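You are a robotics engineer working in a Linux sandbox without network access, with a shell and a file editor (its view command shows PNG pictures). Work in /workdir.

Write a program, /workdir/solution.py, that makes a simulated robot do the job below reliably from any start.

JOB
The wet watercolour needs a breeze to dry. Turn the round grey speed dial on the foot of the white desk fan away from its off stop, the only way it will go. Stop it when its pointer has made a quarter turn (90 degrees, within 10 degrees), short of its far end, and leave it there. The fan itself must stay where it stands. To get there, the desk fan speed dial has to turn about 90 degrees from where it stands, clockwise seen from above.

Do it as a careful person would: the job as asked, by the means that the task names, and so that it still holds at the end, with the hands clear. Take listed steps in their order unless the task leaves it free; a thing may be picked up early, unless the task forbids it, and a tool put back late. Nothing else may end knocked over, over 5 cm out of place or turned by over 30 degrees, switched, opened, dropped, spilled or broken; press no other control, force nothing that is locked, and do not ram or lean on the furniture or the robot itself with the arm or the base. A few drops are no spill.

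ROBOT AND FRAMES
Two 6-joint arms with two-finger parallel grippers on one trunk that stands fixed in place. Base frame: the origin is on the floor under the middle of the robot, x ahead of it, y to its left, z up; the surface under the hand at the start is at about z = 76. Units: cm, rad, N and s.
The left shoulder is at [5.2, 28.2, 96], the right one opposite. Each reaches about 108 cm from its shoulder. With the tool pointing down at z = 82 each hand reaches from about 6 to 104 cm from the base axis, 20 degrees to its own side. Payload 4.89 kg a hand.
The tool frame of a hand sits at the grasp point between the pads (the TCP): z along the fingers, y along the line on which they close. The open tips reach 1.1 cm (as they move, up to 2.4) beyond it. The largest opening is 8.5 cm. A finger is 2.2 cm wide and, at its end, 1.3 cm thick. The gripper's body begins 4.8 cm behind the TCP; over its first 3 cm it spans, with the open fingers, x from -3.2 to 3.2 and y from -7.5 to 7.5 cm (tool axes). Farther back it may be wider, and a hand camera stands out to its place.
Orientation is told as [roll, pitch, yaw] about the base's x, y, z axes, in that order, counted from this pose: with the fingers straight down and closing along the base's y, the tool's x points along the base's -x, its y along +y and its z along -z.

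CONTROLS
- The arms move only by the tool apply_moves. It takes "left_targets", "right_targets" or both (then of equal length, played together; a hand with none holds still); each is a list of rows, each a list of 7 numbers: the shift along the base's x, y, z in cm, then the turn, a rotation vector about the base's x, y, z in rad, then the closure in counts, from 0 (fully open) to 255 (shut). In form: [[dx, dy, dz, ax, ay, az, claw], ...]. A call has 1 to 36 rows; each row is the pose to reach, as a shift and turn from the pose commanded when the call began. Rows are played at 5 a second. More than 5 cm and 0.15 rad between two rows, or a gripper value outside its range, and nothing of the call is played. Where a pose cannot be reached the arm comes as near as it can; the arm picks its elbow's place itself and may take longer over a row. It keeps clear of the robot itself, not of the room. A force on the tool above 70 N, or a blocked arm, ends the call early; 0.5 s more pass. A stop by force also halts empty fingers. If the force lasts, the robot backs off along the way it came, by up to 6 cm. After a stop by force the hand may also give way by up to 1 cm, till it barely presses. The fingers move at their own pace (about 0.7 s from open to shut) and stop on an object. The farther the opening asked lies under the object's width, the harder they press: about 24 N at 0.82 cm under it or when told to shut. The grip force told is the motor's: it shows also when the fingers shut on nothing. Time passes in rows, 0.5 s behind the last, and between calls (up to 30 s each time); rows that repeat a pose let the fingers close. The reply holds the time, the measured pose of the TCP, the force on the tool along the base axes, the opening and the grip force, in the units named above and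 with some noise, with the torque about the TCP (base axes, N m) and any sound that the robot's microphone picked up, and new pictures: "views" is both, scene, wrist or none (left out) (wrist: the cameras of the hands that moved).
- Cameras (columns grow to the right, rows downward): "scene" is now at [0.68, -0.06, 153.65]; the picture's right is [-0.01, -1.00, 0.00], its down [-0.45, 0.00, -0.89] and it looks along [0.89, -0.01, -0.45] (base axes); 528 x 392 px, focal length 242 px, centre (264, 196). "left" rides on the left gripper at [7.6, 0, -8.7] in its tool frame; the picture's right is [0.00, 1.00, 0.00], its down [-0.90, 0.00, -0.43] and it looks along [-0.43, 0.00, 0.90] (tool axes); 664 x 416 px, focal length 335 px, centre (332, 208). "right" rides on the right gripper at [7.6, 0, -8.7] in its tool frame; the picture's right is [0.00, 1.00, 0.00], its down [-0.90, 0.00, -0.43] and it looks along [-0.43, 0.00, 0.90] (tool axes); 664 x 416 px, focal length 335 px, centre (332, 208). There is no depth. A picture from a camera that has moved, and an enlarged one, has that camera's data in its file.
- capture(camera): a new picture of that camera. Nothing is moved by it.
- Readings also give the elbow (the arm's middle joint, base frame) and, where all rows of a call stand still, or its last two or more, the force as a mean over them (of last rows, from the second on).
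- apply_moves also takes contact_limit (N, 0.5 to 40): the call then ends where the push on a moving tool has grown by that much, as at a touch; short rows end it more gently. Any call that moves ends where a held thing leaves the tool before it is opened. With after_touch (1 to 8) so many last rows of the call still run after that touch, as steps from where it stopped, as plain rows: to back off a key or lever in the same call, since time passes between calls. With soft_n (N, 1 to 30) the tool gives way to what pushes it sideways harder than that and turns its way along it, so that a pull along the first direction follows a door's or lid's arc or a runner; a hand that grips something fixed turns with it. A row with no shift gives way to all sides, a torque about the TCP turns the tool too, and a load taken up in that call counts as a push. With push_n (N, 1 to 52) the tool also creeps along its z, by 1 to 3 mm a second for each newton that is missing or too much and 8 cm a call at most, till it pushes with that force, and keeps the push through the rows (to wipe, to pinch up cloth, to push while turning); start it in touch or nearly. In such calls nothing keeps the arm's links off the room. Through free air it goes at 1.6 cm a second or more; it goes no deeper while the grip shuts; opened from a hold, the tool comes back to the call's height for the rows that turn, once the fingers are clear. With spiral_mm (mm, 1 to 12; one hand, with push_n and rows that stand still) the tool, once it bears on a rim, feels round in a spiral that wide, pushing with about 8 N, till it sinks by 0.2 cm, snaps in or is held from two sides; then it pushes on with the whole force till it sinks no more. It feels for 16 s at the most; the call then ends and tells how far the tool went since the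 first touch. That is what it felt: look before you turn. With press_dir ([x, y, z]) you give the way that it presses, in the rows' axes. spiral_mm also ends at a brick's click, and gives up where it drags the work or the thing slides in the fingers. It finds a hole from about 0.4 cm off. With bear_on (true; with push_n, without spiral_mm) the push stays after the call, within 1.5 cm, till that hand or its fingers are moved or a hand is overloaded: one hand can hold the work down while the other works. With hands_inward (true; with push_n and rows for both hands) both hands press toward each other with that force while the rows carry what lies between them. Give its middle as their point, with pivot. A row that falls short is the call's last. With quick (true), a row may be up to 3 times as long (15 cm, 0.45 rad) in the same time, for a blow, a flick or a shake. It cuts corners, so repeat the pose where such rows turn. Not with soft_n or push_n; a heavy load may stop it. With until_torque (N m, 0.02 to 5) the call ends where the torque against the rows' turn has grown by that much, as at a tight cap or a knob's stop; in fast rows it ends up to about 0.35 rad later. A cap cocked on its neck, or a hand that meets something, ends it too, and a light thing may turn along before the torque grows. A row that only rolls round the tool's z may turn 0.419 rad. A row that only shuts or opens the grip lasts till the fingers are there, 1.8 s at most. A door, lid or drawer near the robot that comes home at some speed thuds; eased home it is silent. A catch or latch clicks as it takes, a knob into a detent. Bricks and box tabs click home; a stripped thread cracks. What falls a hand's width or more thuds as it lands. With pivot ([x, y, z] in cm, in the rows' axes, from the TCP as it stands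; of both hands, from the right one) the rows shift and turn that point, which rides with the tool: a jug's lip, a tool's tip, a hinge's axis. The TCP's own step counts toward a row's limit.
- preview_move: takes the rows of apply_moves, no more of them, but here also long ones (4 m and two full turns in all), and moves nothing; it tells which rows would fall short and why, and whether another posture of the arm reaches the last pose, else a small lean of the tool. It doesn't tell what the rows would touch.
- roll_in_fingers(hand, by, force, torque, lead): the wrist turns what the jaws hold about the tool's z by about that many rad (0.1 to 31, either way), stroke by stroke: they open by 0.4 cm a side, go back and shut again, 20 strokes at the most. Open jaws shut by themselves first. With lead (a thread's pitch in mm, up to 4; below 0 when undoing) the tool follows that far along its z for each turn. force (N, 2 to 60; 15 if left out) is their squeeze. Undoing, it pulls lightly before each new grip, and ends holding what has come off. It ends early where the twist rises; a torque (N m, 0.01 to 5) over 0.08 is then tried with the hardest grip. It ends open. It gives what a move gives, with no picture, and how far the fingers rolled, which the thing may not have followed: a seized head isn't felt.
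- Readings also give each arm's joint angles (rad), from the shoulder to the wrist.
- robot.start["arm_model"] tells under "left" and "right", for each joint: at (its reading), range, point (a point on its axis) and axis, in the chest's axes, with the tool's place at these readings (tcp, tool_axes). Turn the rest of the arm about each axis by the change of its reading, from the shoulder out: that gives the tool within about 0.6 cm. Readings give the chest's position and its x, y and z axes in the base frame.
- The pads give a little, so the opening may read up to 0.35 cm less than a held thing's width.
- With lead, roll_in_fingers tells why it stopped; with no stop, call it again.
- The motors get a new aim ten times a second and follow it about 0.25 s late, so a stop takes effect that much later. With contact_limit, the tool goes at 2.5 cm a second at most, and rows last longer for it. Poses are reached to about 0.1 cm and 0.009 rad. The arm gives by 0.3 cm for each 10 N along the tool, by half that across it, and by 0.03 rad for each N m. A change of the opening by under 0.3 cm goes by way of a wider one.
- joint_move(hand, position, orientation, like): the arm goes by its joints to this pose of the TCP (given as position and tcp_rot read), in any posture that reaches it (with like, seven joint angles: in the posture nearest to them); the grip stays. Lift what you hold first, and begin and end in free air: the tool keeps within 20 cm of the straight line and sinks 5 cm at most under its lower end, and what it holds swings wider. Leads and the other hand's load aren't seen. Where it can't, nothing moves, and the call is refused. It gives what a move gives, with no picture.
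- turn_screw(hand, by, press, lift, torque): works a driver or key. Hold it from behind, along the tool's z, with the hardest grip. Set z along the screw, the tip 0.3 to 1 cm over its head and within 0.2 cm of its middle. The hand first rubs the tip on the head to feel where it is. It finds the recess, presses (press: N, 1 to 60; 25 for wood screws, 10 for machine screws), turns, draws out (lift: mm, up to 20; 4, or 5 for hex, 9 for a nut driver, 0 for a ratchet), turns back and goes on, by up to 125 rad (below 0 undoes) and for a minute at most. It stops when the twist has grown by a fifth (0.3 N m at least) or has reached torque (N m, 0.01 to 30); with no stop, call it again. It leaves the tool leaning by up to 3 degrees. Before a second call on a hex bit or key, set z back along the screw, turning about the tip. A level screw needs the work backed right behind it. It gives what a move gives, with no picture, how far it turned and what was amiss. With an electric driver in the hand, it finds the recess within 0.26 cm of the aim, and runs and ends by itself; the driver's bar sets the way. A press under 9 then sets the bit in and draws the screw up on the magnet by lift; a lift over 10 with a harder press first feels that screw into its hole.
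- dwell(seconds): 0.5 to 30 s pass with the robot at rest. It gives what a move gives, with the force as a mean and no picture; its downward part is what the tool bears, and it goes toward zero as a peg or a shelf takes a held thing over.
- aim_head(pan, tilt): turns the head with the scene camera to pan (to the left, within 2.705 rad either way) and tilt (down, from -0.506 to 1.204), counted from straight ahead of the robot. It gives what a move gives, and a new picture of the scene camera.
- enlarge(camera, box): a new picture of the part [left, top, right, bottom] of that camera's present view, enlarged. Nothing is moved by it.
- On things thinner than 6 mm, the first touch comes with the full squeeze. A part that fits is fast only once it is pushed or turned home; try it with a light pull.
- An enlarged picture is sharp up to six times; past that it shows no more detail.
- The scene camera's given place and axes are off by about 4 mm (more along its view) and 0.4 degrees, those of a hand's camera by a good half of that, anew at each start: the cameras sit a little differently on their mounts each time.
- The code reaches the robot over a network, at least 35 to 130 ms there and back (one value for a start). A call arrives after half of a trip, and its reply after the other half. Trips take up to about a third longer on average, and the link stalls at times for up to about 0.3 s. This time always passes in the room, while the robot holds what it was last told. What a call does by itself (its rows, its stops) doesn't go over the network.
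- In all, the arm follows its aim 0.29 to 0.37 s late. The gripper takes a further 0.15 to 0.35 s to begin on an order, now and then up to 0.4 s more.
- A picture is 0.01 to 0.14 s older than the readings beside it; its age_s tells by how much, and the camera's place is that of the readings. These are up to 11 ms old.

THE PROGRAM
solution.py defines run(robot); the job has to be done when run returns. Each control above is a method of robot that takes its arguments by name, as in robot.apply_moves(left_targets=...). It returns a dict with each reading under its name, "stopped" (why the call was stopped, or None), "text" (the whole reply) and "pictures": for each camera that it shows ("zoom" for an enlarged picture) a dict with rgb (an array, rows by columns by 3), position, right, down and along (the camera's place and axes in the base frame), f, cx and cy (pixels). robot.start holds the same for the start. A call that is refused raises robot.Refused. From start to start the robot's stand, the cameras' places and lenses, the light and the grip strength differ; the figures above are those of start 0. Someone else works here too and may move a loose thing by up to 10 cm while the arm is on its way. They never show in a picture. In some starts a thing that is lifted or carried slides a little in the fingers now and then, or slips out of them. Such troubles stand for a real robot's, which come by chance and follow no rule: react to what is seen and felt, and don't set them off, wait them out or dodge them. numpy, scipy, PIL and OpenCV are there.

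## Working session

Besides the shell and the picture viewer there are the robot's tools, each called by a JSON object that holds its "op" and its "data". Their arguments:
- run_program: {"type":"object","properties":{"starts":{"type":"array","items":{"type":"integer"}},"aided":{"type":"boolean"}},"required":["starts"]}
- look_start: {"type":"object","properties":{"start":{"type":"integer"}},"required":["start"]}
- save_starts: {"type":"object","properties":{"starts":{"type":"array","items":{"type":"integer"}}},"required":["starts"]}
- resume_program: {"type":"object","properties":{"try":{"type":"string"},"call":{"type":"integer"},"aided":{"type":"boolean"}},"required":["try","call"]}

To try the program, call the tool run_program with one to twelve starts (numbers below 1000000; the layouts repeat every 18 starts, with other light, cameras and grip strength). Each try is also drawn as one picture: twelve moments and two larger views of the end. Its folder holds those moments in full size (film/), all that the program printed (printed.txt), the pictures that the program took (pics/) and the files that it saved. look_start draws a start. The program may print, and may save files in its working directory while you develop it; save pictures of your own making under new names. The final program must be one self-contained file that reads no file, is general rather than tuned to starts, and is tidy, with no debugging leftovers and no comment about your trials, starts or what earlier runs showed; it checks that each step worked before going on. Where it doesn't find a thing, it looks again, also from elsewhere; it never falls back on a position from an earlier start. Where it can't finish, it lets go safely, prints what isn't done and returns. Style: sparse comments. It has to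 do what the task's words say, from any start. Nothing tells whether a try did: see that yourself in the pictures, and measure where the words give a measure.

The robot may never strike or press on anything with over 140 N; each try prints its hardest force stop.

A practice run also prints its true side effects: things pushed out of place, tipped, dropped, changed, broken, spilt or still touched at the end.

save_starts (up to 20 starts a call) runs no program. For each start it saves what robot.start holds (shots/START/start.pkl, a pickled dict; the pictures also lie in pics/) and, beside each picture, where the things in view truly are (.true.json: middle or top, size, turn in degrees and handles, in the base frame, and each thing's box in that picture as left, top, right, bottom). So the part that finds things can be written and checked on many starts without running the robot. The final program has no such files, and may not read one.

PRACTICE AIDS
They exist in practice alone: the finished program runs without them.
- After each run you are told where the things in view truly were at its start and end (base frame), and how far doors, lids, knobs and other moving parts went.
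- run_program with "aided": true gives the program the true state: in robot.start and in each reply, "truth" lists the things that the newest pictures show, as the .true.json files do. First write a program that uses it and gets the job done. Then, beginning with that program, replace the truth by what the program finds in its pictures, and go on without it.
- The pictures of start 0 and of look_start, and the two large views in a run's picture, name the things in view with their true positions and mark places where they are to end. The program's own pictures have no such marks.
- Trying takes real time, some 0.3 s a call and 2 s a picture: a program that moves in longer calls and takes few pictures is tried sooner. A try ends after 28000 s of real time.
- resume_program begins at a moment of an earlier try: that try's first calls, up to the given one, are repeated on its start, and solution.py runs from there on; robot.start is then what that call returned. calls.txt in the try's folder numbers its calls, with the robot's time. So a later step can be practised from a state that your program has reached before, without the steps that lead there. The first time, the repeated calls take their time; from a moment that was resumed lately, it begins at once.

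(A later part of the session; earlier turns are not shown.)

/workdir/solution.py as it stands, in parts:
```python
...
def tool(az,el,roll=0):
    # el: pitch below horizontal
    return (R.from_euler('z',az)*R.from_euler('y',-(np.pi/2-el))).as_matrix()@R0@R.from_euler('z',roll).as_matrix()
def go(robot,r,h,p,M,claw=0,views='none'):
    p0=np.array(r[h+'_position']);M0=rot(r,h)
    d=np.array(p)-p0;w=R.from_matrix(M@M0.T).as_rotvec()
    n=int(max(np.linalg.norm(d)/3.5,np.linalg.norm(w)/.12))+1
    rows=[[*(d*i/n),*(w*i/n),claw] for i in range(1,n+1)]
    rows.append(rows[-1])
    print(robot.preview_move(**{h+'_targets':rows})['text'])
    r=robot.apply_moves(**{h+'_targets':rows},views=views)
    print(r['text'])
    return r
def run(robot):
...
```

```bash
cd /workdir; ls runs/003_start0 runs/003_start0/*/; head -c 6000 runs/003_start0/printed.txt; cat runs/003_start0/calls.txt | cut -c1-200
```

```text
runs/003_start0:
calls.txt
film
film.png
pics
printed.txt
solution.py

runs/003_start0/film/:
00_0s.png
01_1s.png
02_1s.png
03_6s.png
04_6s.png
05_8s.png
06_8s.png
07_10s.png
08_10s.png
09_12s.png
10_12s.png
11_12s.png

runs/003_start0/pics/:
000_left.json
000_left.png
000_right.json
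000_right.png
000_scene.json
000_scene.png
001_scene.json
001_scene.png
002_zoom.json
002_zoom.png
006_left.json
006_left.png
006_scene.json
006_scene.png
008_left.json
008_left.png
008_scene.json
008_scene.png
010_left.json
010_left.png
010_scene.json
010_scene.png
012_left.json
012_left.png
012_scene.json
012_scene.png
[{'name': 'desk fan speed dial', 'centre': [86.8, 0.0, 80.7], 'handles': [[86.8, 0.0, 80.6]], 'moves': 'turns', 'axis': [0.0, 0.0, -1.0], 'pivot': [86.8, 0.0, 79.6], 'now': 0.0, 'shut_open': [0.0, 120.0]}, {'name': 'blue brush pen', 'centre': [63.0, -22.1, 76.6], 'size': [1.1, 1.1, 13.1], 'yaw': -94.0, 'tilt': 89, 'foot_top_z': [75.8, 77.3]}, {'name': 'green brush pen', 'centre': [63.6, -19.3, 76.6], 'size': [1.1, 1.1, 13.1], 'yaw': -91.0, 'tilt': 89, 'foot_top_z': [75.8, 77.3]}, {'name': 'black brush pen', 'centre': [63.6, -25.1, 76.6], 'size': [1.1, 1.1, 13.1], 'yaw': -94.0, 'tilt': 89, 'foot_top_z': [75.8, 77.3]}, {'name': 'blue pen cap', 'centre': [68.1, -22.2, 76.7], 'size': [1.5, 1.3, 4.6], 'yaw': -94.0, 'tilt': 89, 'foot_top_z': [75.8, 77.6]}, {'name': 'yellow brush pen', 'centre': [63.0, -16.1, 76.6], 'size': [1.1, 1.1, 13.1], 'yaw': -92.0, 'tilt': 89, 'foot_top_z': [75.8, 77.3]}, {'name': 'green pen cap', 'centre': [68.7, -19.2, 76.7], 'size': [1.5, 1.3, 4.6], 'yaw': -91.0, 'tilt': 89, 'foot_top_z': [75.8, 77.6]}, {'name': 'black pen cap', 'centre': [68.7, -25.3, 76.7], 'size': [1.5, 1.3, 4.6], 'yaw': -94.0, 'tilt': 89, 'foot_top_z': [75.8, 77.6]}, {'name': 'yellow pen cap', 'centre': [68.1, -16.1, 76.7], 'size': [1.5, 1.3, 4.6], 'yaw': -92.0, 'tilt': 89, 'foot_top_z': [75.8, 77.6]}, {'name': 'desk fan vanes', 'centre': [88.3, 0.0, 97.2], 'moves': 'turns', 'axis': [1.0, 0.0, 0.0], 'pivot': [91.0, 0.0, 97.2], 'now': 0.0, 'shut_open': [0.0, 180.0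]}, {'name': 'eraser', 'centre': [72.5, 11.0, 76.6], 'size': [6.2, 2.2, 1.2], 'yaw': -20.0, 'tilt': 0, 'foot_top_z': [76.0, 77.2]}, {'name': 'stained paper towel', 'centre': [66.3, -40.2, 76.4], 'corners': [[76.2, -44.2, 76.3], [68.1, -31.9, 76.4], [55.9, -37.1, 76.3], [71.1, -47.3, 76.5]], 'top_z': 77.5}, {'name': 'watercolour block', 'centre': [61.5, -1.5, 76.5], 'size': [18.0, 13.0, 1.0], 'yaw': -93.0, 'tilt': 0, 'foot_top_z': [76.0, 77.0]}, {'name': 'set square', 'centre': [81.2, -39.3, 78.5], 'size': [10.8, 18.6, 0.2], 'yaw': -87.0, 'tilt': 0, 'foot_top_z': [78.3, 78.6]}, {'name': 'supply box lid', 'centre': [83.4, -30.5, 78.1], 'handles': [[75.7, -30.5, 78.0]], 'moves': 'turns', 'axis': [0.0, 1.0, 0.0], 'pivot': [90.9, -30.5, 77.7], 'now': -0.0, 'shut_open': [0.0, 125.0]}, {'name': 'graphite pencil', 'centre': [71.2, -2.0, 76.4], 'size': [0.8, 0.8, 17.5], 'yaw': -178.0, 'tilt': 90, 'foot_top_z': [75.9, 76.8]}]
t: 1.2
left_position: [64.32, 25.15, 107.52]
left_tcp_rot: [0.0, 0.0, 0.0]
left_ft_force: [0.2, -0.5, 0.5]
left_wrist_torque: [-0.02, -0.01, 0.04]
left_gripper_width: 8.53
left_grasp_force: 0.2
left_joint angles: [0.059, 0.248, 0.0, 1.464, 1.712, 1.571, 0.058]
left_elbow: [16.19, 40.67, 137.14]
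right_position: [62.32, -21.6, 105.86]
right_tcp_rot: [0.0, 0.0, 0.0]
right_ft_force: [0.0, -0.1, 0.1]
right_wrist_torque: [0.0, -0.01, 0.01]
right_gripper_width: 8.51
right_grasp_force: 0.0
right_joint angles: [0.122, 0.234, 0.0, 1.524, 1.758, 1.571, 0.122]
right_elbow: [15.89, -40.07, 137.66]
chest position: [-0.03, -0.01, 96.02]
chest axes: [[1.0, 0.0, 0.0], [0.0, 1.0, 0.0], [0.0, 0.0, 1.0]]
head pan, tilt: [0.002, 0.649]
4.36 times; it has an f, cx and cy of its own {'position': array([1.8000e-01, 1.0000e-02, 1.5197e+02]), 'right': array([ 9.e-04, -1.e+00,  0.e+00]), 'down': array([-6.052e-01, -5.000e-04, -7.961e-01]), 'along': array([ 7.961e-01,  7.000e-04, -6.052e-01]), 'f': 1054.1, 'cx': 264.0, 'cy': 235.2, 'age_s': 0.03, 'rgb': (392, 528, 3)}
every row is in reach
t: 4.0
left_position: [59.97, 14.99, 99.99]
left_tcp_rot: [0.0, -0.972, 0.002]
left_ft_force: [0.5, 0.0, -0.6]
left_wrist_torque: [0.01, -0.04, 0.01]
left_gripper_width: 8.53
left_grasp_force: 0.2
left_joint angles: [0.36, 0.281, 0.0, 2.213, 3.433, 1.868, 0.209]
left_elbow: [16.66, 37.21, 136.68]
right_position: [62.31, -21.62, 105.87]
right_tcp_rot: [0.0, 0.0, 0.0]
right_ft_force: [-0.1, 0.7, 0.9]
right_wrist_torque: [0.01, 0.02, 0.01]
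right_gripper_width: 8.51
right_grasp_force: 0.1
right_joint angles: [0.122, 0.234, 0.0, 1.524, 1.758, 1.571, 0.122]
right_elbow: [15.89, -40.07, 137.66]
left joints allow a turn about the tool's z of: [3.142, -2.793]
chest position: [-0.04, -0.01, 96.02]
chest axes: [[1.0, 0.0, 0.0001], [0.0, 1.0, 0.0], [-0.0001, 0.0, 1.0]]
head pan, tilt: [0.002, 0.649]
every row is in reach
t: 6.2
left_position: [68.05, 0.06, 91.93]
left_tcp_rot: [0.002, -0.97, 0.0]
left_ft_force: [0.1, 0.2, 0.2]
left_wrist_torque: [-0.03, -0.01, -0.01]
left_gripper_width: 8.53
left_grasp_force: 0.2
left_joint angles: [0.557, 0.698, 0.0, 1.775, 3.363, 2.025, 0.339]
left_elbow: [28.96, 27.06, 128.43]
right_position: [62.32, -21.64, 105.86]
right_tcp_rot: [0.0, 0.0, 0.0]
right_ft_force: [0.3, 0.0, -0.1]
right_wrist_torque: [0.0, 0.04, -0.01]
right_gripper_width: 8.51
right_grasp_force: 0.0
right_joint angles: [0.122, 0.234, 0.0, 1.524, 1.758, 1.571, 0.122]
right_elbow: [15.89, -40.07, 137.66]
left joints allow a turn about the tool's z of: [3.316, -2.618]
chest position: [-0.03, -0.01, 96.02]
chest axes: [[1.0, -0.0001, 0.0], [0.0001, 1.0, 0.0], [0.0, 0.0, 1.0]]
head pan, tilt: [0.002, 0.649]
every row is in reach
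t: 7.5
left_position: [72.03, -0.02, 88.09]
left_tcp_rot: [0.003, -1.07, -0.007]
left_ft_force: [-0.5, 0.0, 0.2]
left_wrist_torque: [0.0, 0.03, -0.01]
left_gripper_width: 8.53
left_grasp_force: 0.0
left_joint angles: [0.532, 0.864, 0.0, 1.676, 3.545, 2.028, 0.272]
left_elbow: [33.58, 24.98, 123.38]
right_position: [62.31, -21.63, 105.87]
right_tcp_rot: [0.0, 0.0, 0.0]
right_ft_force: [-0.1, -0.1, 0.6]
right_wrist_torque: [0.04, -0.02, -0.02]
right_gripper_width: 8.51
right_grasp_force: 0.1
right_joint angles: [0.122, 0.234, 0.0, 1.524, 1.758, 1.571, 0.122]
right_elbow: [15.89, -40.07, 137.66]
left joints allow a turn about the tool's z of: [3.316, -2.793]
chest position: [-0.03, -0.01, 96.02]
chest axes: [[1.0, 0.0, 0.0001], [0.0, 1.0, 0.0], [-0.0001, 0.0, 1.0]]
head pan, tilt: [0.002, 0.649]
every row is in reach
t: 9.7
left_position: [71.94, 13.98, 88.04]
le1 1.2 s aim_head
2 1.3 s enlarge
3 1.4 s preview_move
4 4.0 s apply_moves
5 4.1 s preview_move
6 6.2 s apply_moves
7 6.2 s preview_move
8 7.5 s apply_moves
9 7.6 s preview_move
10 9.7 s apply_moves
11 9.7 s preview_move
12 12.0 s apply_moves
```

View /workdir/runs/003_start0/film.png

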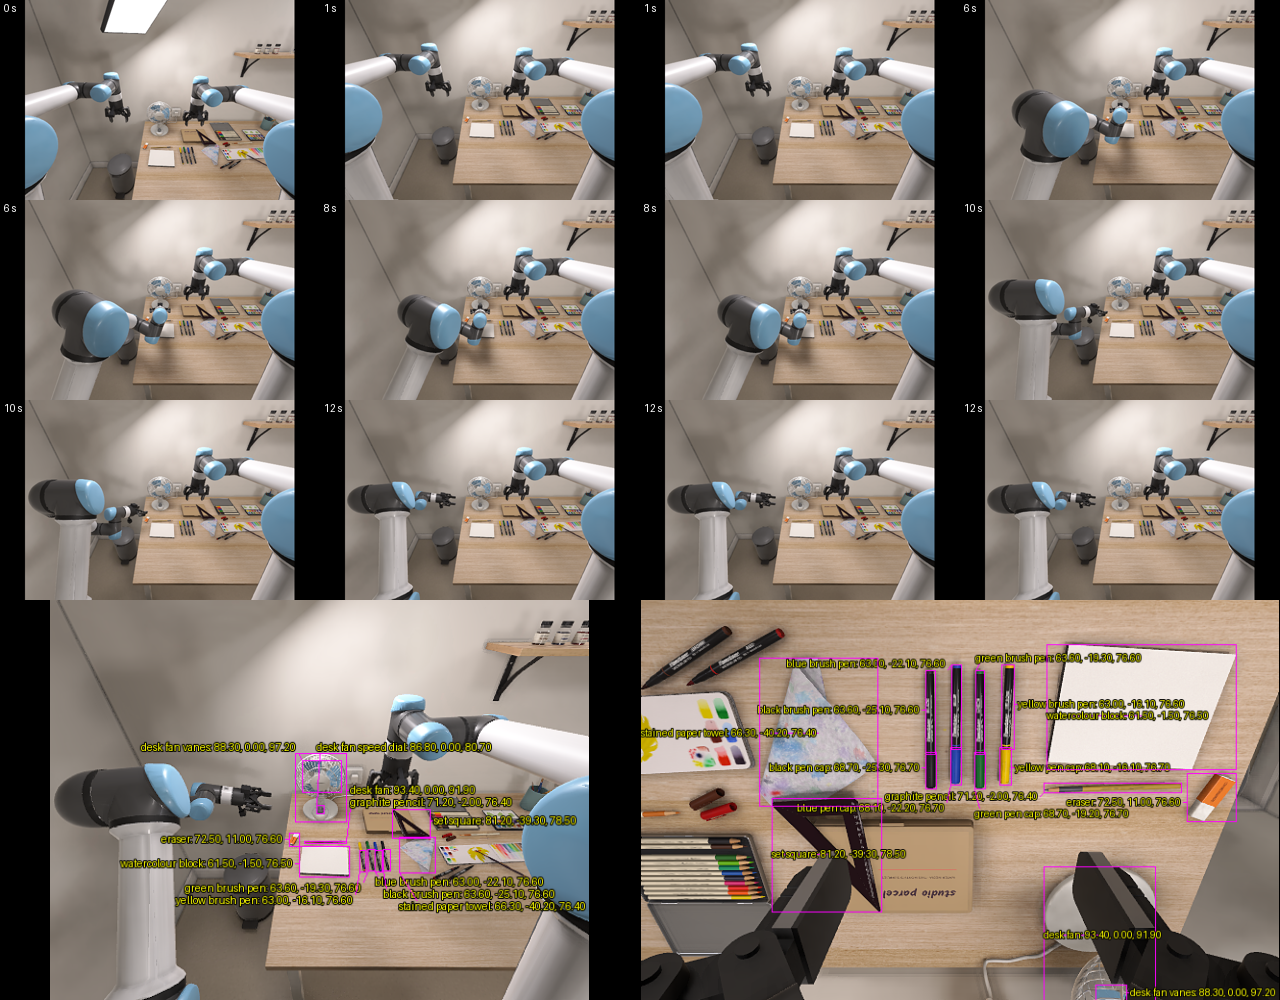

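```bash
cd /workdir; python3 - <<'E'
from PIL import Image
import numpy as np
p='runs/003_start0/pics/'
a=[np.array(Image.open(p+f'{n}_left.png').convert('RGB')) for n in('006','008','010','012')]
Image.fromarray(np.vstack([np.hstack(a[:2]),np.hstack(a[2:])])).save('dev/a.png')
E
```

```text
(no output)
```

View /workdir/dev/a.png

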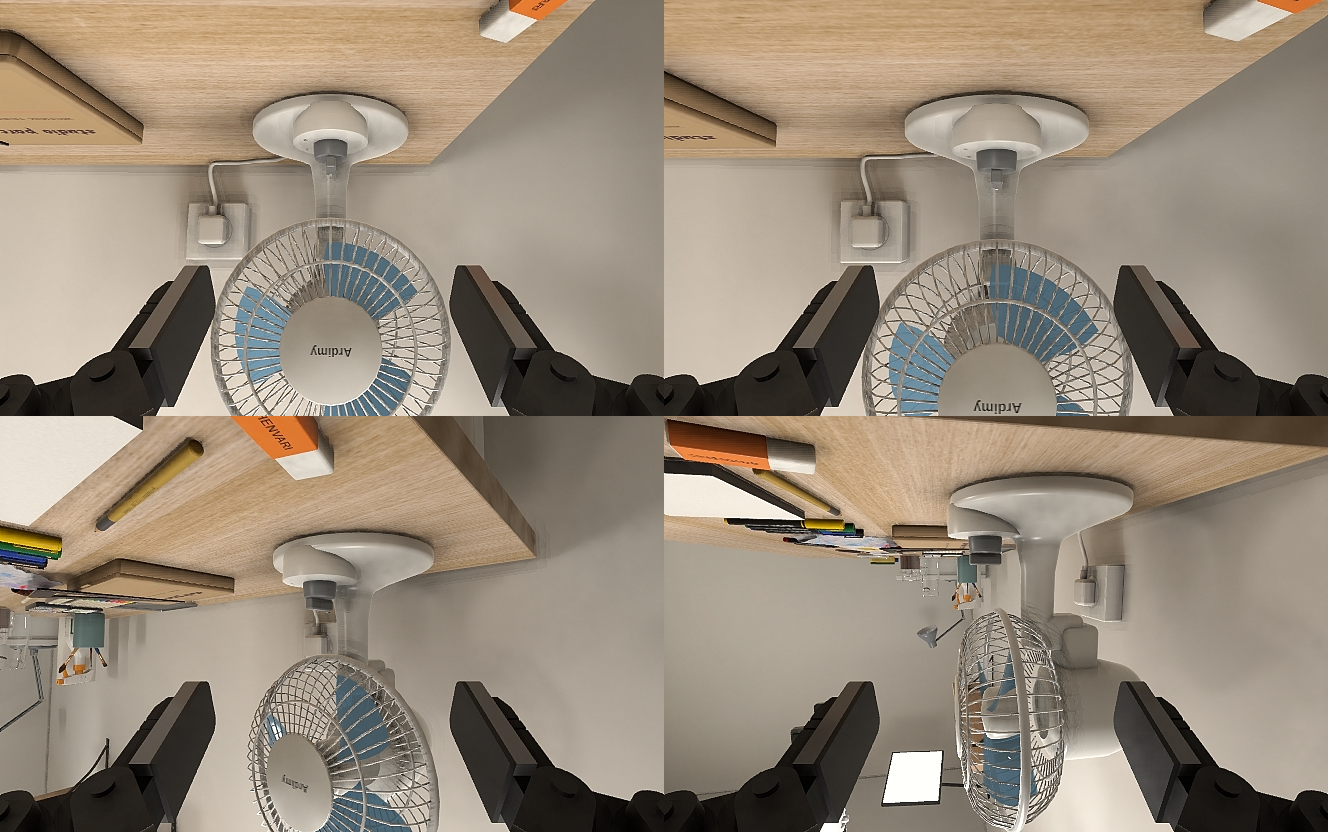

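View /workdir/runs/003_start0/pics/002_zoom.png

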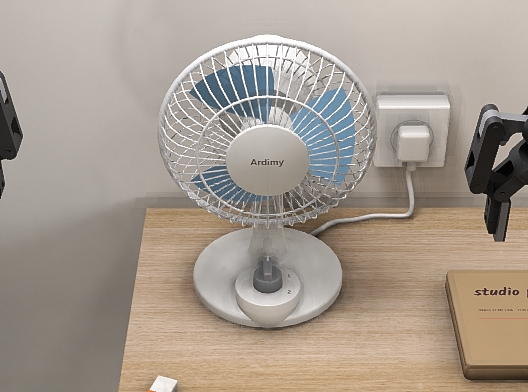

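```bash
cd /workdir; python3 - <<'E'
s=open('solution.py').read()
s=s[:s.index('def run')]
s=s.replace("    print(r['text'])\n","    print(r[h+'_position'],r[h+'_tcp_rot'],r[h+'_joint angles'],r['stopped'])\n")
s+='''
def zoom(robot,r,cam,d,half):
    p=r['pictures'][cam]
    v=d-p['position'];u=p['cx']+p['f']*v@p['right']/(v@p['along']);w=p['cy']+p['f']*v@p['down']/(v@p['along'])
    z=robot.enlarge(camera=cam,box=[int(u-half*1.6),int(w-half),int(u+half*1.6),int(w+half)])
    print(z['text'])
def run(robot):
    r=robot.start
    d=np.array([86.8,0,80.7])
    r=robot.aim_head(pan=0,tilt=0.69)
    zoom(robot,r,'scene',d,20)
    h='left'
    r=go(robot,r,h,[62,15,100],tool(0,1.0))
    r=go(robot,r,h,[74,0,92],tool(0,1.1),views='wrist')
    zoom(robot,r,h,d,35)
    r=go(robot,r,h,[78,0,85],tool(0,0.8),views='wrist')
    zoom(robot,r,h,d,50)
    r=go(robot,r,h,[74,14,90],tool(-0.8,0.8),views='wrist')
    zoom(robot,r,h,d,35)
    r=go(robot,r,h,[80,25,88],tool(-1.4,0.4))
    r=go(robot,r,h,[86.8,22,86],tool(-np.pi/2,0.3),views='wrist')
    zoom(robot,r,h,d,35)
    zoom(robot,r,h,d+[0,0,8],70)
'''
open('solution.py','w').write(s)
E
```

```text
(no output)
```

{"op": "run_program", "data": {"starts": [0]}}

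```text
start 0: the program ran to its end; ended at 13 s after 19 calls; force stops 0; side effects: none; picture: runs/004_start0/film.png
truly, at the start (base frame, cm): desk fan speed dial middle [86.8, 0.0, 80.7], turned to 0.0 degrees (shut 0.0, open 120.0); blue brush pen middle [63.0, -22.1, 76.6], turned -94.0 degrees; green brush pen middle [63.6, -19.3, 76.6], turned -91.0 degrees; black brush pen middle [63.6, -25.1, 76.6], turned -94.0 degrees; blue pen cap middle [68.1, -22.2, 76.7], turned -94.0 degrees; yellow brush pen middle [63.0, -16.1, 76.6], turned -92.0 degrees; green pen cap middle [68.7, -19.2, 76.7], turned -91.0 degrees; black pen cap middle [68.7, -25.3, 76.7], turned -94.0 degrees; yellow pen cap middle [68.1, -16.1, 76.7], turned -92.0 degrees; desk fan vanes middle [88.3, 0.0, 97.2], turned to 0.0 degrees (shut 0.0, open 180.0); eraser middle [72.5, 11.0, 76.6], turned -20.0 degrees; stained paper towel middle [66.3, -40.2, 76.4]; watercolour block middle [61.5, -1.5, 76.5], turned -93.0 degrees; set square middle [81.2, -39.3, 78.5], turned -87.0 degrees; supply box lid middle [83.4, -30.5, 78.1], turned to -0.0 degrees (shut 0.0, open 125.0); graphite pencil middle [71.2, -2.0, 76.4], turned -178.0 degrees
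truly, at the end (base frame, cm): desk fan speed dial middle [86.8, 0.0, 80.7], turned to 0.0 degrees (shut 0.0, open 120.0); eraser middle [72.5, 11.0, 76.6], turned -20.0 degrees; desk fan middle [93.4, 0.0, 91.9], turned -90.0 degrees; desk fan vanes middle [88.3, 0.0, 97.2], turned to 0.0 degrees (shut 0.0, open 180.0); blue brush pen middle [63.0, -22.1, 76.6], turned -94.0 degrees; green brush pen middle [63.6, -19.3, 76.6], turned -91.0 degrees; black brush pen middle [63.6, -25.1, 76.6], turned -94.0 degrees; graphite pencil middle [71.2, -2.0, 76.4], turned -178.0 degrees; blue pen cap middle [68.1, -22.2, 76.7], turned -94.0 degrees; yellow brush pen middle [63.0, -16.1, 76.6], turned -92.0 degrees; green pen cap middle [68.7, -19.2, 76.7], turned -91.0 degrees; black pen cap middle [68.7, -25.3, 76.7], turned -94.0 degrees; yellow pen cap middle [68.1, -16.1, 76.7], turned -92.0 degrees; stained paper towel middle [66.3, -40.2, 76.4]; watercolour block middle [61.5, -1.5, 76.5], turned -93.0 degrees; set square middle [81.2, -39.3, 78.5], turned -87.0 degrees
truly, parts that move: desk fan speed dial turns from 0 (shut) to 120 (open) degrees: 0 at the start, 0 to 0 on the way, 0 at the end; desk fan vanes turns from 0 (shut) to 180 (open) degrees: 0 at the start, 0 to 0 on the way, 0 at the end; supply box lid turns from 0 (shut) to 125 (open) degrees: -0 at the start, -0 to -0 on the way, -0 at the end
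8.25 times; it has an f, cx and cy of its own
every row is in reach
[61.96, 14.98, 99.92] [-0.003, -0.572, 0.006] [0.295, 0.197, 0.0, 1.99, 2.74, 1.728, 0.253] None
every row is in reach
[74.06, 0.08, 92.0] [0.0, -0.469, -0.009] [0.442, 0.675, 0.0, 1.422, 2.529, 1.763, 0.391] None
5.93 times; it has an f, cx and cy of its own
every row is in reach
[77.95, 0.03, 85.08] [0.0, -0.768, 0.007] [0.457, 0.871, 0.0, 1.477, 3.06, 1.888, 0.346] None
4.15 times; it has an f, cx and cy of its own
every row is in reach
[74.02, 13.89, 90.03] [0.002, -0.775, -0.801] [0.045, 0.585, 0.0, 1.855, 3.06, 1.072, -0.593] None
5.93 times; it has an f, cx and cy of its own
every row is in reach
[80.02, 25.08, 87.99] [0.007, -1.174, -1.405] [-0.264, 0.794, 0.0, 1.515, 2.094, 0.407, -1.806] None
every row is in reach
[86.83, 21.95, 85.99] [-0.019, -1.262, -1.555] [-0.204, 1.049, 0.0, 1.009, 1.484, 0.37, -2.173] None
5.93 times; it has an f, cx and cy of its own
2.96 times; it has an f, cx and cy of its own
```

```bash
cd /workdir; ls runs/004_start0/pics/*zoom.png; python3 - <<'E'
from PIL import Image
import numpy as np,glob,cv2
a=[cv2.resize(np.array(Image.open(f).convert('RGB')),(664,416)) for f in sorted(glob.glob('runs/004_start0/pics/*zoom.png'))]
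print([np.array(Image.open(f)).shape for f in sorted(glob.glob('runs/004_start0/pics/*zoom.png'))])
Image.fromarray(np.vstack([np.hstack(a[:2]),np.hstack(a[2:4]),np.hstack(a[4:6])])).save('dev/a.png')
E
```

```text
runs/004_start0/pics/002_zoom.png
runs/004_start0/pics/007_zoom.png
runs/004_start0/pics/011_zoom.png
runs/004_start0/pics/014_zoom.png
runs/004_start0/pics/020_zoom.png
runs/004_start0/pics/021_zoom.png
[(392, 528, 3), (416, 664, 3), (416, 664, 3), (416, 664, 3), (416, 664, 3), (416, 664, 3)]
```

View /workdir/dev/a.png

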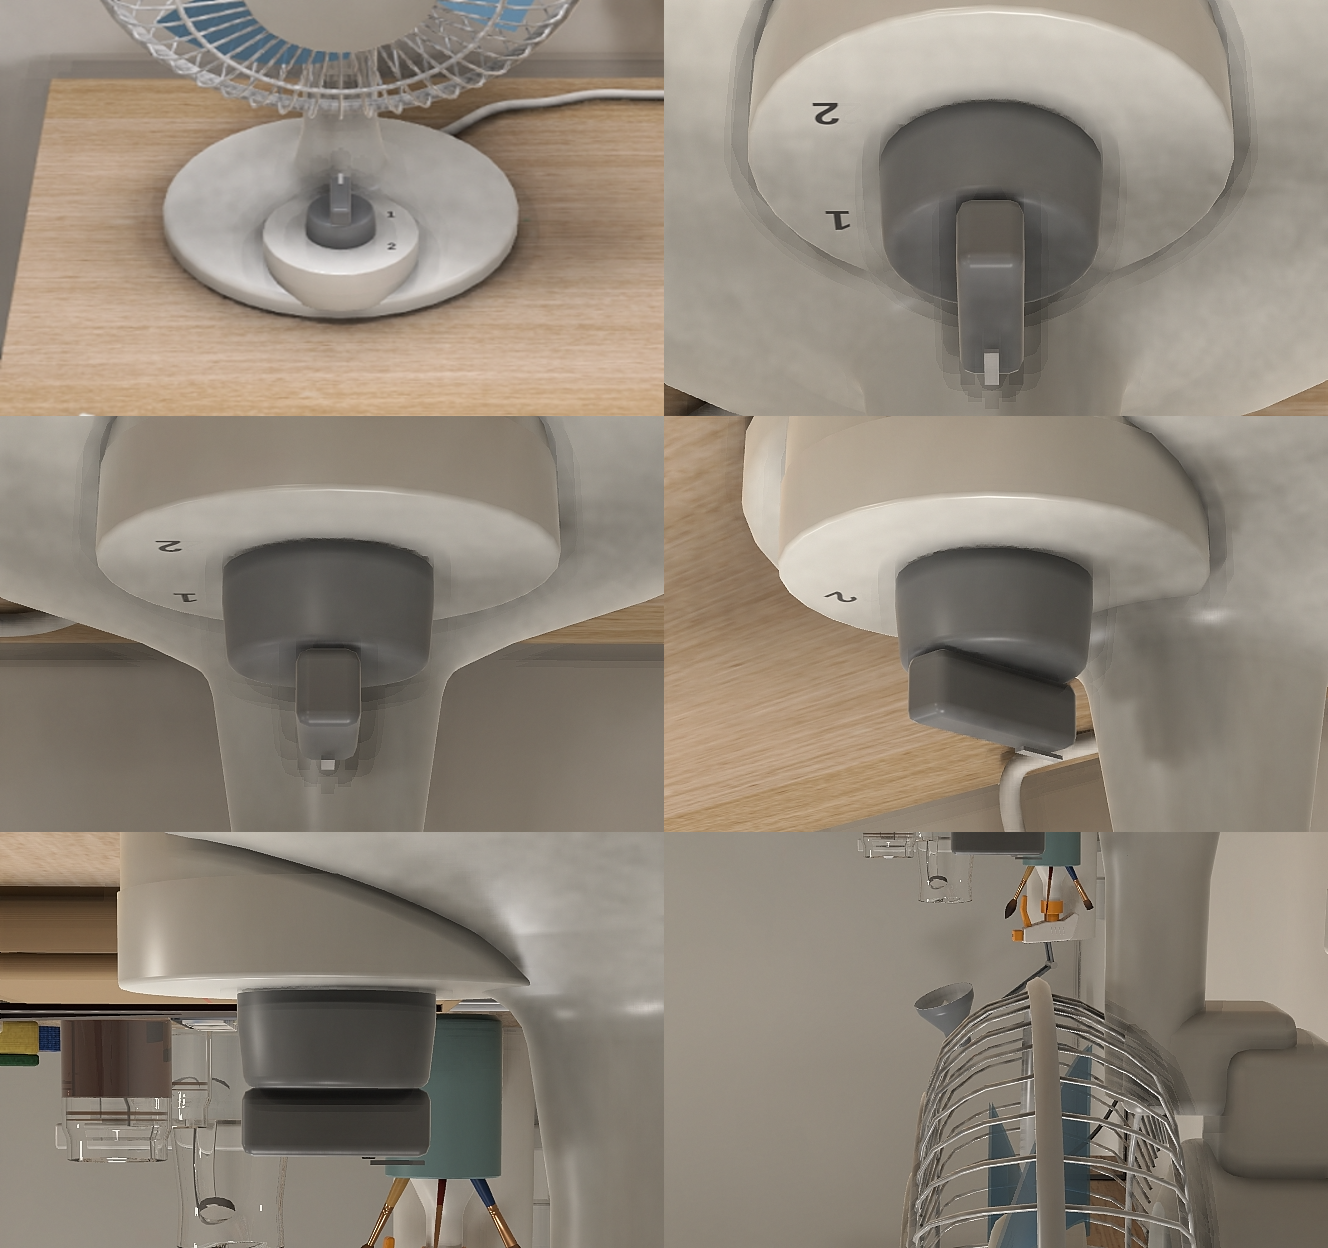

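```bash
cd /workdir; cat > dev/u.py <<'E'
import json,numpy as np
from PIL import Image
def load(f):
    c=json.load(open(f[:-4]+'.json'))
    for k in('position','right','down','along'): c[k]=np.array(c[k])
    c['rgb']=np.array(Image.open(f).convert('RGB'))
    return c
def ray(c,u,v): return c['along']+c['right']*(u-c['cx'])/c['f']+c['down']*(v-c['cy'])/c['f']
def hit(c,u,v,ax,val):
    d=ray(c,u,v);return c['position']+d*(val-c['position'][ax])/d[ax]
def proj(c,P):
    v=np.asarray(P,float)-c['position'];z=v@c['along']
    return np.stack([c['cx']+c['f']*(v@c['right'])/z,c['cy']+c['f']*(v@c['down'])/z],-1)
E
python3 - <<'E'
import sys;sys.path.insert(0,'dev')
from u import *
np.set_printoptions(precision=2,suppress=True)
p='runs/004_start0/pics/'
c=load(p+'020_zoom.png');print(c['position'])
for n,(u,v) in dict(cylbl=(237,992),cylbr=(436,992),cyltl=(243,1085),cyltr=(430,1085),ribl=(242,1154),ribr=(430,1154),bossl=(119,985),bossr=(530,982),neck=(549,1150),mark=(425,1163)).items(): print(n,hit(c,u,v-832,1,0))
c=load(p+'021_zoom.png')
for n,(u,v) in dict(rim=(1038,978),a=(990,1000),b=(950,1040),c=(920,1100),d=(905,1200),neck=(1105,900)).items(): print(n,hit(c,u-664,v-832,1,0))
c=load(p+'011_zoom.png');print(c['position'])
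for n,(u,v) in dict(l=(223,585),r=(434,585),bl=(97,555),br=(560,555)).items(): print(n,hit(c,u,v-416,0,86.8))
for n,(u,v) in dict(l=(296,660),r=(361,660),t=(330,724),b=(330,648)).items(): print(n,hit(c,u,v-416,0,85.45))
E
ls runs/004_start0/pics/
```

```text
[86.76 32.4  81.46]
cylbl [85.21  0.   79.89]
cylbr [88.41  0.   79.87]
cyltl [85.31  0.   81.36]
cyltr [88.33  0.   81.35]
ribl [85.29  0.   82.47]
ribr [88.34  0.   82.46]
bossl [83.32  0.   79.79]
bossr [89.91  0.   79.71]
neck [90.27  0.   82.39]
mark [88.26  0.   82.61]
rim [88.17  0.   86.51]
a [86.58  0.   87.26]
b [85.26  0.   88.62]
c [84.25  0.   90.68]
d [83.71  0.   94.2 ]
neck [90.33  0.   83.92]
[66.39 -0.16 86.09]
l [86.8  -1.7  80.09]
r [86.8   1.52 80.08]
bl [86.8  -3.65 79.62]
br [86.8   3.48 79.59]
l [85.45 -0.54 81.58]
r [85.45  0.36 81.57]
t [85.45 -0.07 82.47]
b [85.45 -0.07 81.4 ]
000_left.json
000_left.png
000_right.json
000_right.png
000_scene.json
000_scene.png
001_scene.json
001_scene.png
002_zoom.json
002_zoom.png
006_left.json
006_left.png
007_zoom.json
007_zoom.png
009_left.json
009_left.png
011_zoom.json
011_zoom.png
013_left.json
013_left.png
014_zoom.json
014_zoom.png
018_left.json
018_left.png
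020_zoom.json
020_zoom.png
021_zoom.json
021_zoom.png
```

View /workdir/runs/004_start0/film/11_13s.png

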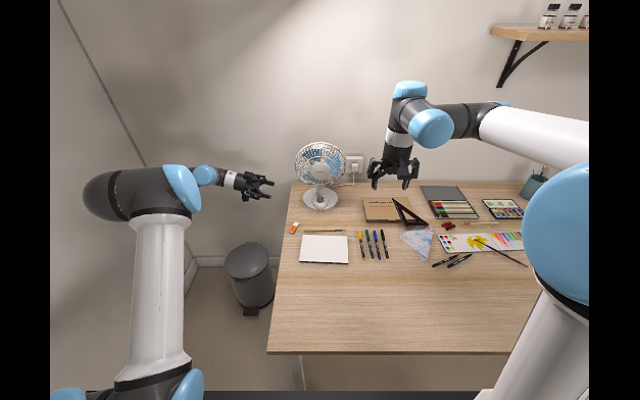

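```bash
cd /workdir; cat > dev/base.py <<'E'
import numpy as np, pickle
from scipy.spatial.transform import Rotation as R
np.set_printoptions(precision=2,suppress=True)
R0=np.diag([-1.,1,-1])
def rot(r,h): return R.from_euler('xyz',r[h+'_tcp_rot']).as_matrix()@R0
def tool(az,el,roll=0):
    return (R.from_euler('z',az)*R.from_euler('y',-(np.pi/2-el))).as_matrix()@R0@R.from_euler('z',roll).as_matrix()
class Arm:
    def __init__(s,robot,h):
        s.robot=robot;s.h=h;r=robot.start;s.p=np.array(r[h+'_position']);s.M=rot(r,h);s.claw=0
    def play(s,poses,claw=None,tag='',**k):
        if claw is not None: s.claw=claw
        rows=[[*(p-s.p),*R.from_matrix(M@s.M.T).as_rotvec(),s.claw] for p,M in poses]
        r=s.robot.apply_moves(**{s.h+'_targets':rows},**k)
        h=s.h
        s.p,s.M=poses[-1]
        e=np.array(r[h+'_position'])-s.p;w=R.from_matrix(rot(r,h)@s.M.T).as_rotvec()
        print(tag,r['t'],'err',e,np.degrees(w),'F',r[h+'_ft_force'],'T',r[h+'_wrist_torque'],'w',r[h+'_gripper_width'],r[h+'_grasp_force'],r['stopped'],[l for l in r['text'].split('\n') if 'sound' in l or 'heard' in l], [ (t['name'][-4:],t['centre'],t.get('now')) for t in r.get('truth',[]) if 'fan' in t['name']])
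        if r['stopped']: s.p=np.array(r[h+'_position']);s.M=rot(r,h)
        return r
    def go(s,p,M,claw=None,step=3.5,hold=1,**k):
        p=np.array(p,float);d=p-s.p;w=R.from_matrix(M@s.M.T).as_rotvec()
        n=int(max(np.linalg.norm(d)/step,np.linalg.norm(w)/.12))+1
        poses=[(s.p+d*i/n,R.from_rotvec(w*i/n).as_matrix()@s.M) for i in range(1,n+1)]
        return s.play(poses+[poses[-1]]*hold,claw,**k)
def zoom(robot,p,cam,d,half):
    v=d-p['position'];u=p['cx']+p['f']*v@p['right']/(v@p['along']);w=p['cy']+p['f']*v@p['down']/(v@p['along'])
    return robot.enlarge(camera=cam,box=[int(u-half*1.6),int(w-half),int(u+half*1.6),int(w+half)])
E
cp dev/base.py solution.py; cat >> solution.py <<'E'
def run(robot):
    r=robot.start
    d=np.array([t for t in r['truth'] if 'dial' in t['name']][0]['pivot'])
    L=Arm(robot,'left');Rr=Arm(robot,'right')
    Rr.go(d+[-18,-25,20],tool(0.8,0.9))
    Rr.go(d+[-5,-20,13],tool(1.45,0.55))
    el=np.radians(35)
    def pose(az,back=0):
        M=tool(az,el);f=np.array([np.cos(az),np.sin(az),0])
        return d+f*(-0.75)+[0,0,2.62]-M[:,2]*back,M
    def side():
        p=robot.capture(camera='right')['pictures']['right']
        zoom(robot,p,'right',d+[-6,0,4],110)
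    L.go(d+[-25,12,20],tool(0,0.8))
    a0=np.radians(22.5)
    for k in range(2):
        L.go(*pose(a0,7),claw=115,views='wrist',tag='pre')
        L.go(*pose(a0,0),step=1,contact_limit=6,views='wrist',tag='in',hold=2)
        side()
        L.play([pose(a0)]*4,claw=200,tag='grip',views='wrist')
        side()
        for a in np.linspace(a0,-a0,10)[1:]:
            L.play([pose(a)]*3,tag='turn %.0f'%np.degrees(a),views='wrist')
        side()
        L.play([pose(-a0)]*4,claw=115,tag='open',views='wrist')
        L.go(*pose(-a0,7),step=1.5,views='wrist',tag='out')
    L.go(*pose(0,8),views='wrist',tag='end')
    robot.dwell(seconds=5)
    L.go(*pose(0,12),views='wrist',tag='end')
E
```

```text
(no output)
```

{"op": "run_program", "data": {"starts": [0], "aided": true}}

```text
start 0: the program ran to its end; ended at 64 s after 46 calls; force stops 0; side effects: none; picture: runs/005_start0/film.png
truly, at the start (base frame, cm): desk fan speed dial middle [86.8, 0.0, 80.7], turned to 0.0 degrees (shut 0.0, open 120.0); blue brush pen middle [63.0, -22.1, 76.6], turned -94.0 degrees; green brush pen middle [63.6, -19.3, 76.6], turned -91.0 degrees; black brush pen middle [63.6, -25.1, 76.6], turned -94.0 degrees; blue pen cap middle [68.1, -22.2, 76.7], turned -94.0 degrees; yellow brush pen middle [63.0, -16.1, 76.6], turned -92.0 degrees; green pen cap middle [68.7, -19.2, 76.7], turned -91.0 degrees; black pen cap middle [68.7, -25.3, 76.7], turned -94.0 degrees; yellow pen cap middle [68.1, -16.1, 76.7], turned -92.0 degrees; desk fan vanes middle [88.3, 0.0, 97.2], turned to 0.0 degrees (shut 0.0, open 180.0); eraser middle [72.5, 11.0, 76.6], turned -20.0 degrees; stained paper towel middle [66.3, -40.2, 76.4]; watercolour block middle [61.5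, -1.5, 76.5], turned -93.0 degrees; set square middle [81.2, -39.3, 78.5], turned -87.0 degrees; supply box lid middle [83.4, -30.5, 78.1], turned to -0.0 degrees (shut 0.0, open 125.0); graphite pencil middle [71.2, -2.0, 76.4], turned -178.0 degrees
truly, at the end (base frame, cm): desk fan speed dial middle [86.8, 0.0, 80.7], turned to 89.5 degrees (shut 0.0, open 120.0); graphite pencil middle [71.2, -2.0, 76.4], turned -178.0 degrees; desk fan vanes middle [88.3, 0.0, 97.2], turned to 64909.8 degrees (shut 0.0, open 180.0); desk fan middle [93.4, 0.0, 91.9], turned -90.0 degrees; eraser middle [72.5, 11.0, 76.6], turned -20.0 degrees; supply box lid middle [83.4, -30.5, 78.1], turned to -0.0 degrees (shut 0.0, open 125.0); watercolour block middle [61.5, -1.5, 76.5], turned -93.0 degrees; supply box middle [83.4, -30.5, 76.8], turned -90.0 degrees; green pen cap middle [68.7, -19.2, 76.7], turned -91.0 degrees; blue pen cap middle [68.1, -22.2, 76.7], turned -94.0 degrees; black pen cap middle [68.7, -25.3, 76.7], turned -94.0 degrees; yellow pen cap middle [68.1, -16.1, 76.7], turned -92.0 degrees; set square middle [81.2, -39.3, 78.5], turned -87.0 degrees; desk fan plug middle [105.7, -17.0, 86.0], turned -90.0 degrees; yellow brush pen middle [63.0, -16.1, 76.6], turned -92.0 degrees; green brush pen middle [63.6, -19.3, 76.6], turned -91.0 degrees
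truly, parts that move: desk fan speed dial turns from 0 (shut) to 120 (open) degrees: 0 at the start, 0 to 89.5 on the way, 89.5 at the end; desk fan vanes turns from 0 (shut) to 180 (open) degrees: 0 at the start, 0 to 64909.8 on the way, 64909.8 at the end; supply box lid turns from 0 (shut) to 125 (open) degrees: -0 at the start, -0 to -0 on the way, -0 at the end
 3.12 23.6 None [] [('dial', [86.8, 0.0, 80.7], 69.7), (' fan', [93.4, 0.0, 91.9], None), ('anes', [88.3, 0.0, 97.2], 51999.9), ('cord', [102.6, -11.5, 77.5], None), ('plug', [105.7, -17.0, 86.0], None)]
turn -7 47.6 err [ 0.03 -0.02  0.04] [ 0.28 -0.39  0.18] F [-0.2, 0.4, 0.0] T [0.1, -0.03, 0.01] w 3.12 23.3 None [] [('dial', [86.8, 0.0, 80.7], 74.6), (' fan', [93.4, 0.0, 91.9], None), ('anes', [88.3, 0.0, 97.2], 55251.6), ('cord', [102.6, -11.5, 77.5], None), ('plug', [105.7, -17.0, 86.0], None)]
turn -12 48.9 err [ 0.01 -0.02  0.05] [ 0.13 -0.15 -0.16] F [-0.1, -0.3, -0.9] T [-0.1, -0.02, -0.02] w 3.12 24.0 None [] [('dial', [86.8, 0.0, 80.7], 79.8), (' fan', [93.4, 0.0, 91.9], None), ('anes', [88.3, 0.0, 97.2], 58478.1), ('cord', [102.6, -11.5, 77.5], None), ('plug', [105.7, -17.0, 86.0], None)]
turn -18 50.2 err [ 0.02 -0.04  0.06] [ 0.25 -0.2   0.33] F [-1.6, -0.4, -0.7] T [0.05, -0.01, -0.03] w 3.12 24.1 None [] [('dial', [86.8, 0.0, 80.7], 84.4), (' fan', [93.4, 0.0, 91.9], None), ('anes', [88.3, 0.0, 97.2], 61704.5), ('cord', [102.6, -11.5, 77.5], None), ('plug', [105.7, -17.0, 86.0], None)]
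turn -22 51.5 err [ 0.02 -0.06  0.05] [ 0.34 -0.21  0.03] F [0.8, 0.7, -0.5] T [0.03, -0.06, 0.01] w 3.12 24.4 None [] [('dial', [86.8, 0.0, 80.7], 89.5), (' fan', [93.4, 0.0, 91.9], None), ('anes', [88.3, 0.0, 97.2], 64136.2), ('cord', [102.6, -11.5, 77.5], None), ('plug', [105.7, -17.0, 86.0], None)]
open 53.5 err [ 0.02 -0.05  0.05] [-0.21 -0.17  0.02] F [0.1, -0.9, 0.5] T [-0.02, 0.0, -0.02] w 4.68 0.1 None [] [('dial', [86.8, 0.0, 80.7], 89.5), (' fan', [93.4, 0.0, 91.9], None), ('anes', [88.3, 0.0, 97.2], 64894.4), ('cord', [102.6, -11.5, 77.5], None), ('plug', [105.7, -17.0, 86.0], None)]
out 55.4 err [-0.04  0.01  0.04] [-0.23 -0.22  0.02] F [0.8, -0.7, -0.1] T [0.0, 0.02, 0.01] w 4.68 0.0 None [] [('dial', [86.8, 0.0, 80.7], 89.5), (' fan', [93.4, 0.0, 91.9], None), ('anes', [88.3, 0.0, 97.2], 64909.8), ('plug', [105.7, -17.0, 86.0], None)]
end 57.0 err [-0.01  0.    0.  ] [-0.07 -0.   -0.09] F [-0.2, 0.6, -0.3] T [0.0, 0.02, 0.04] w 4.68 0.1 None [] [('dial', [86.8, 0.0, 80.7], 89.5), (' fan', [93.4, 0.0, 91.9], None), ('anes', [88.3, 0.0, 97.2], 64909.8), ('plug', [105.7, -17.0, 86.0], None)]
end 63.9 err [-0.04  0.02 -0.02] [-0.07 -0.   -0.09] F [0.9, -0.3, -0.9] T [0.02, 0.01, 0.0] w 4.68 0.1 None [] [('dial', [86.8, 0.0, 80.7], 89.5), ('anes', [88.3, 0.0, 97.2], 64909.8), (' fan', [93.4, 0.0, 91.9], None), ('plug', [105.7, -17.0, 86.0], None)]
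```

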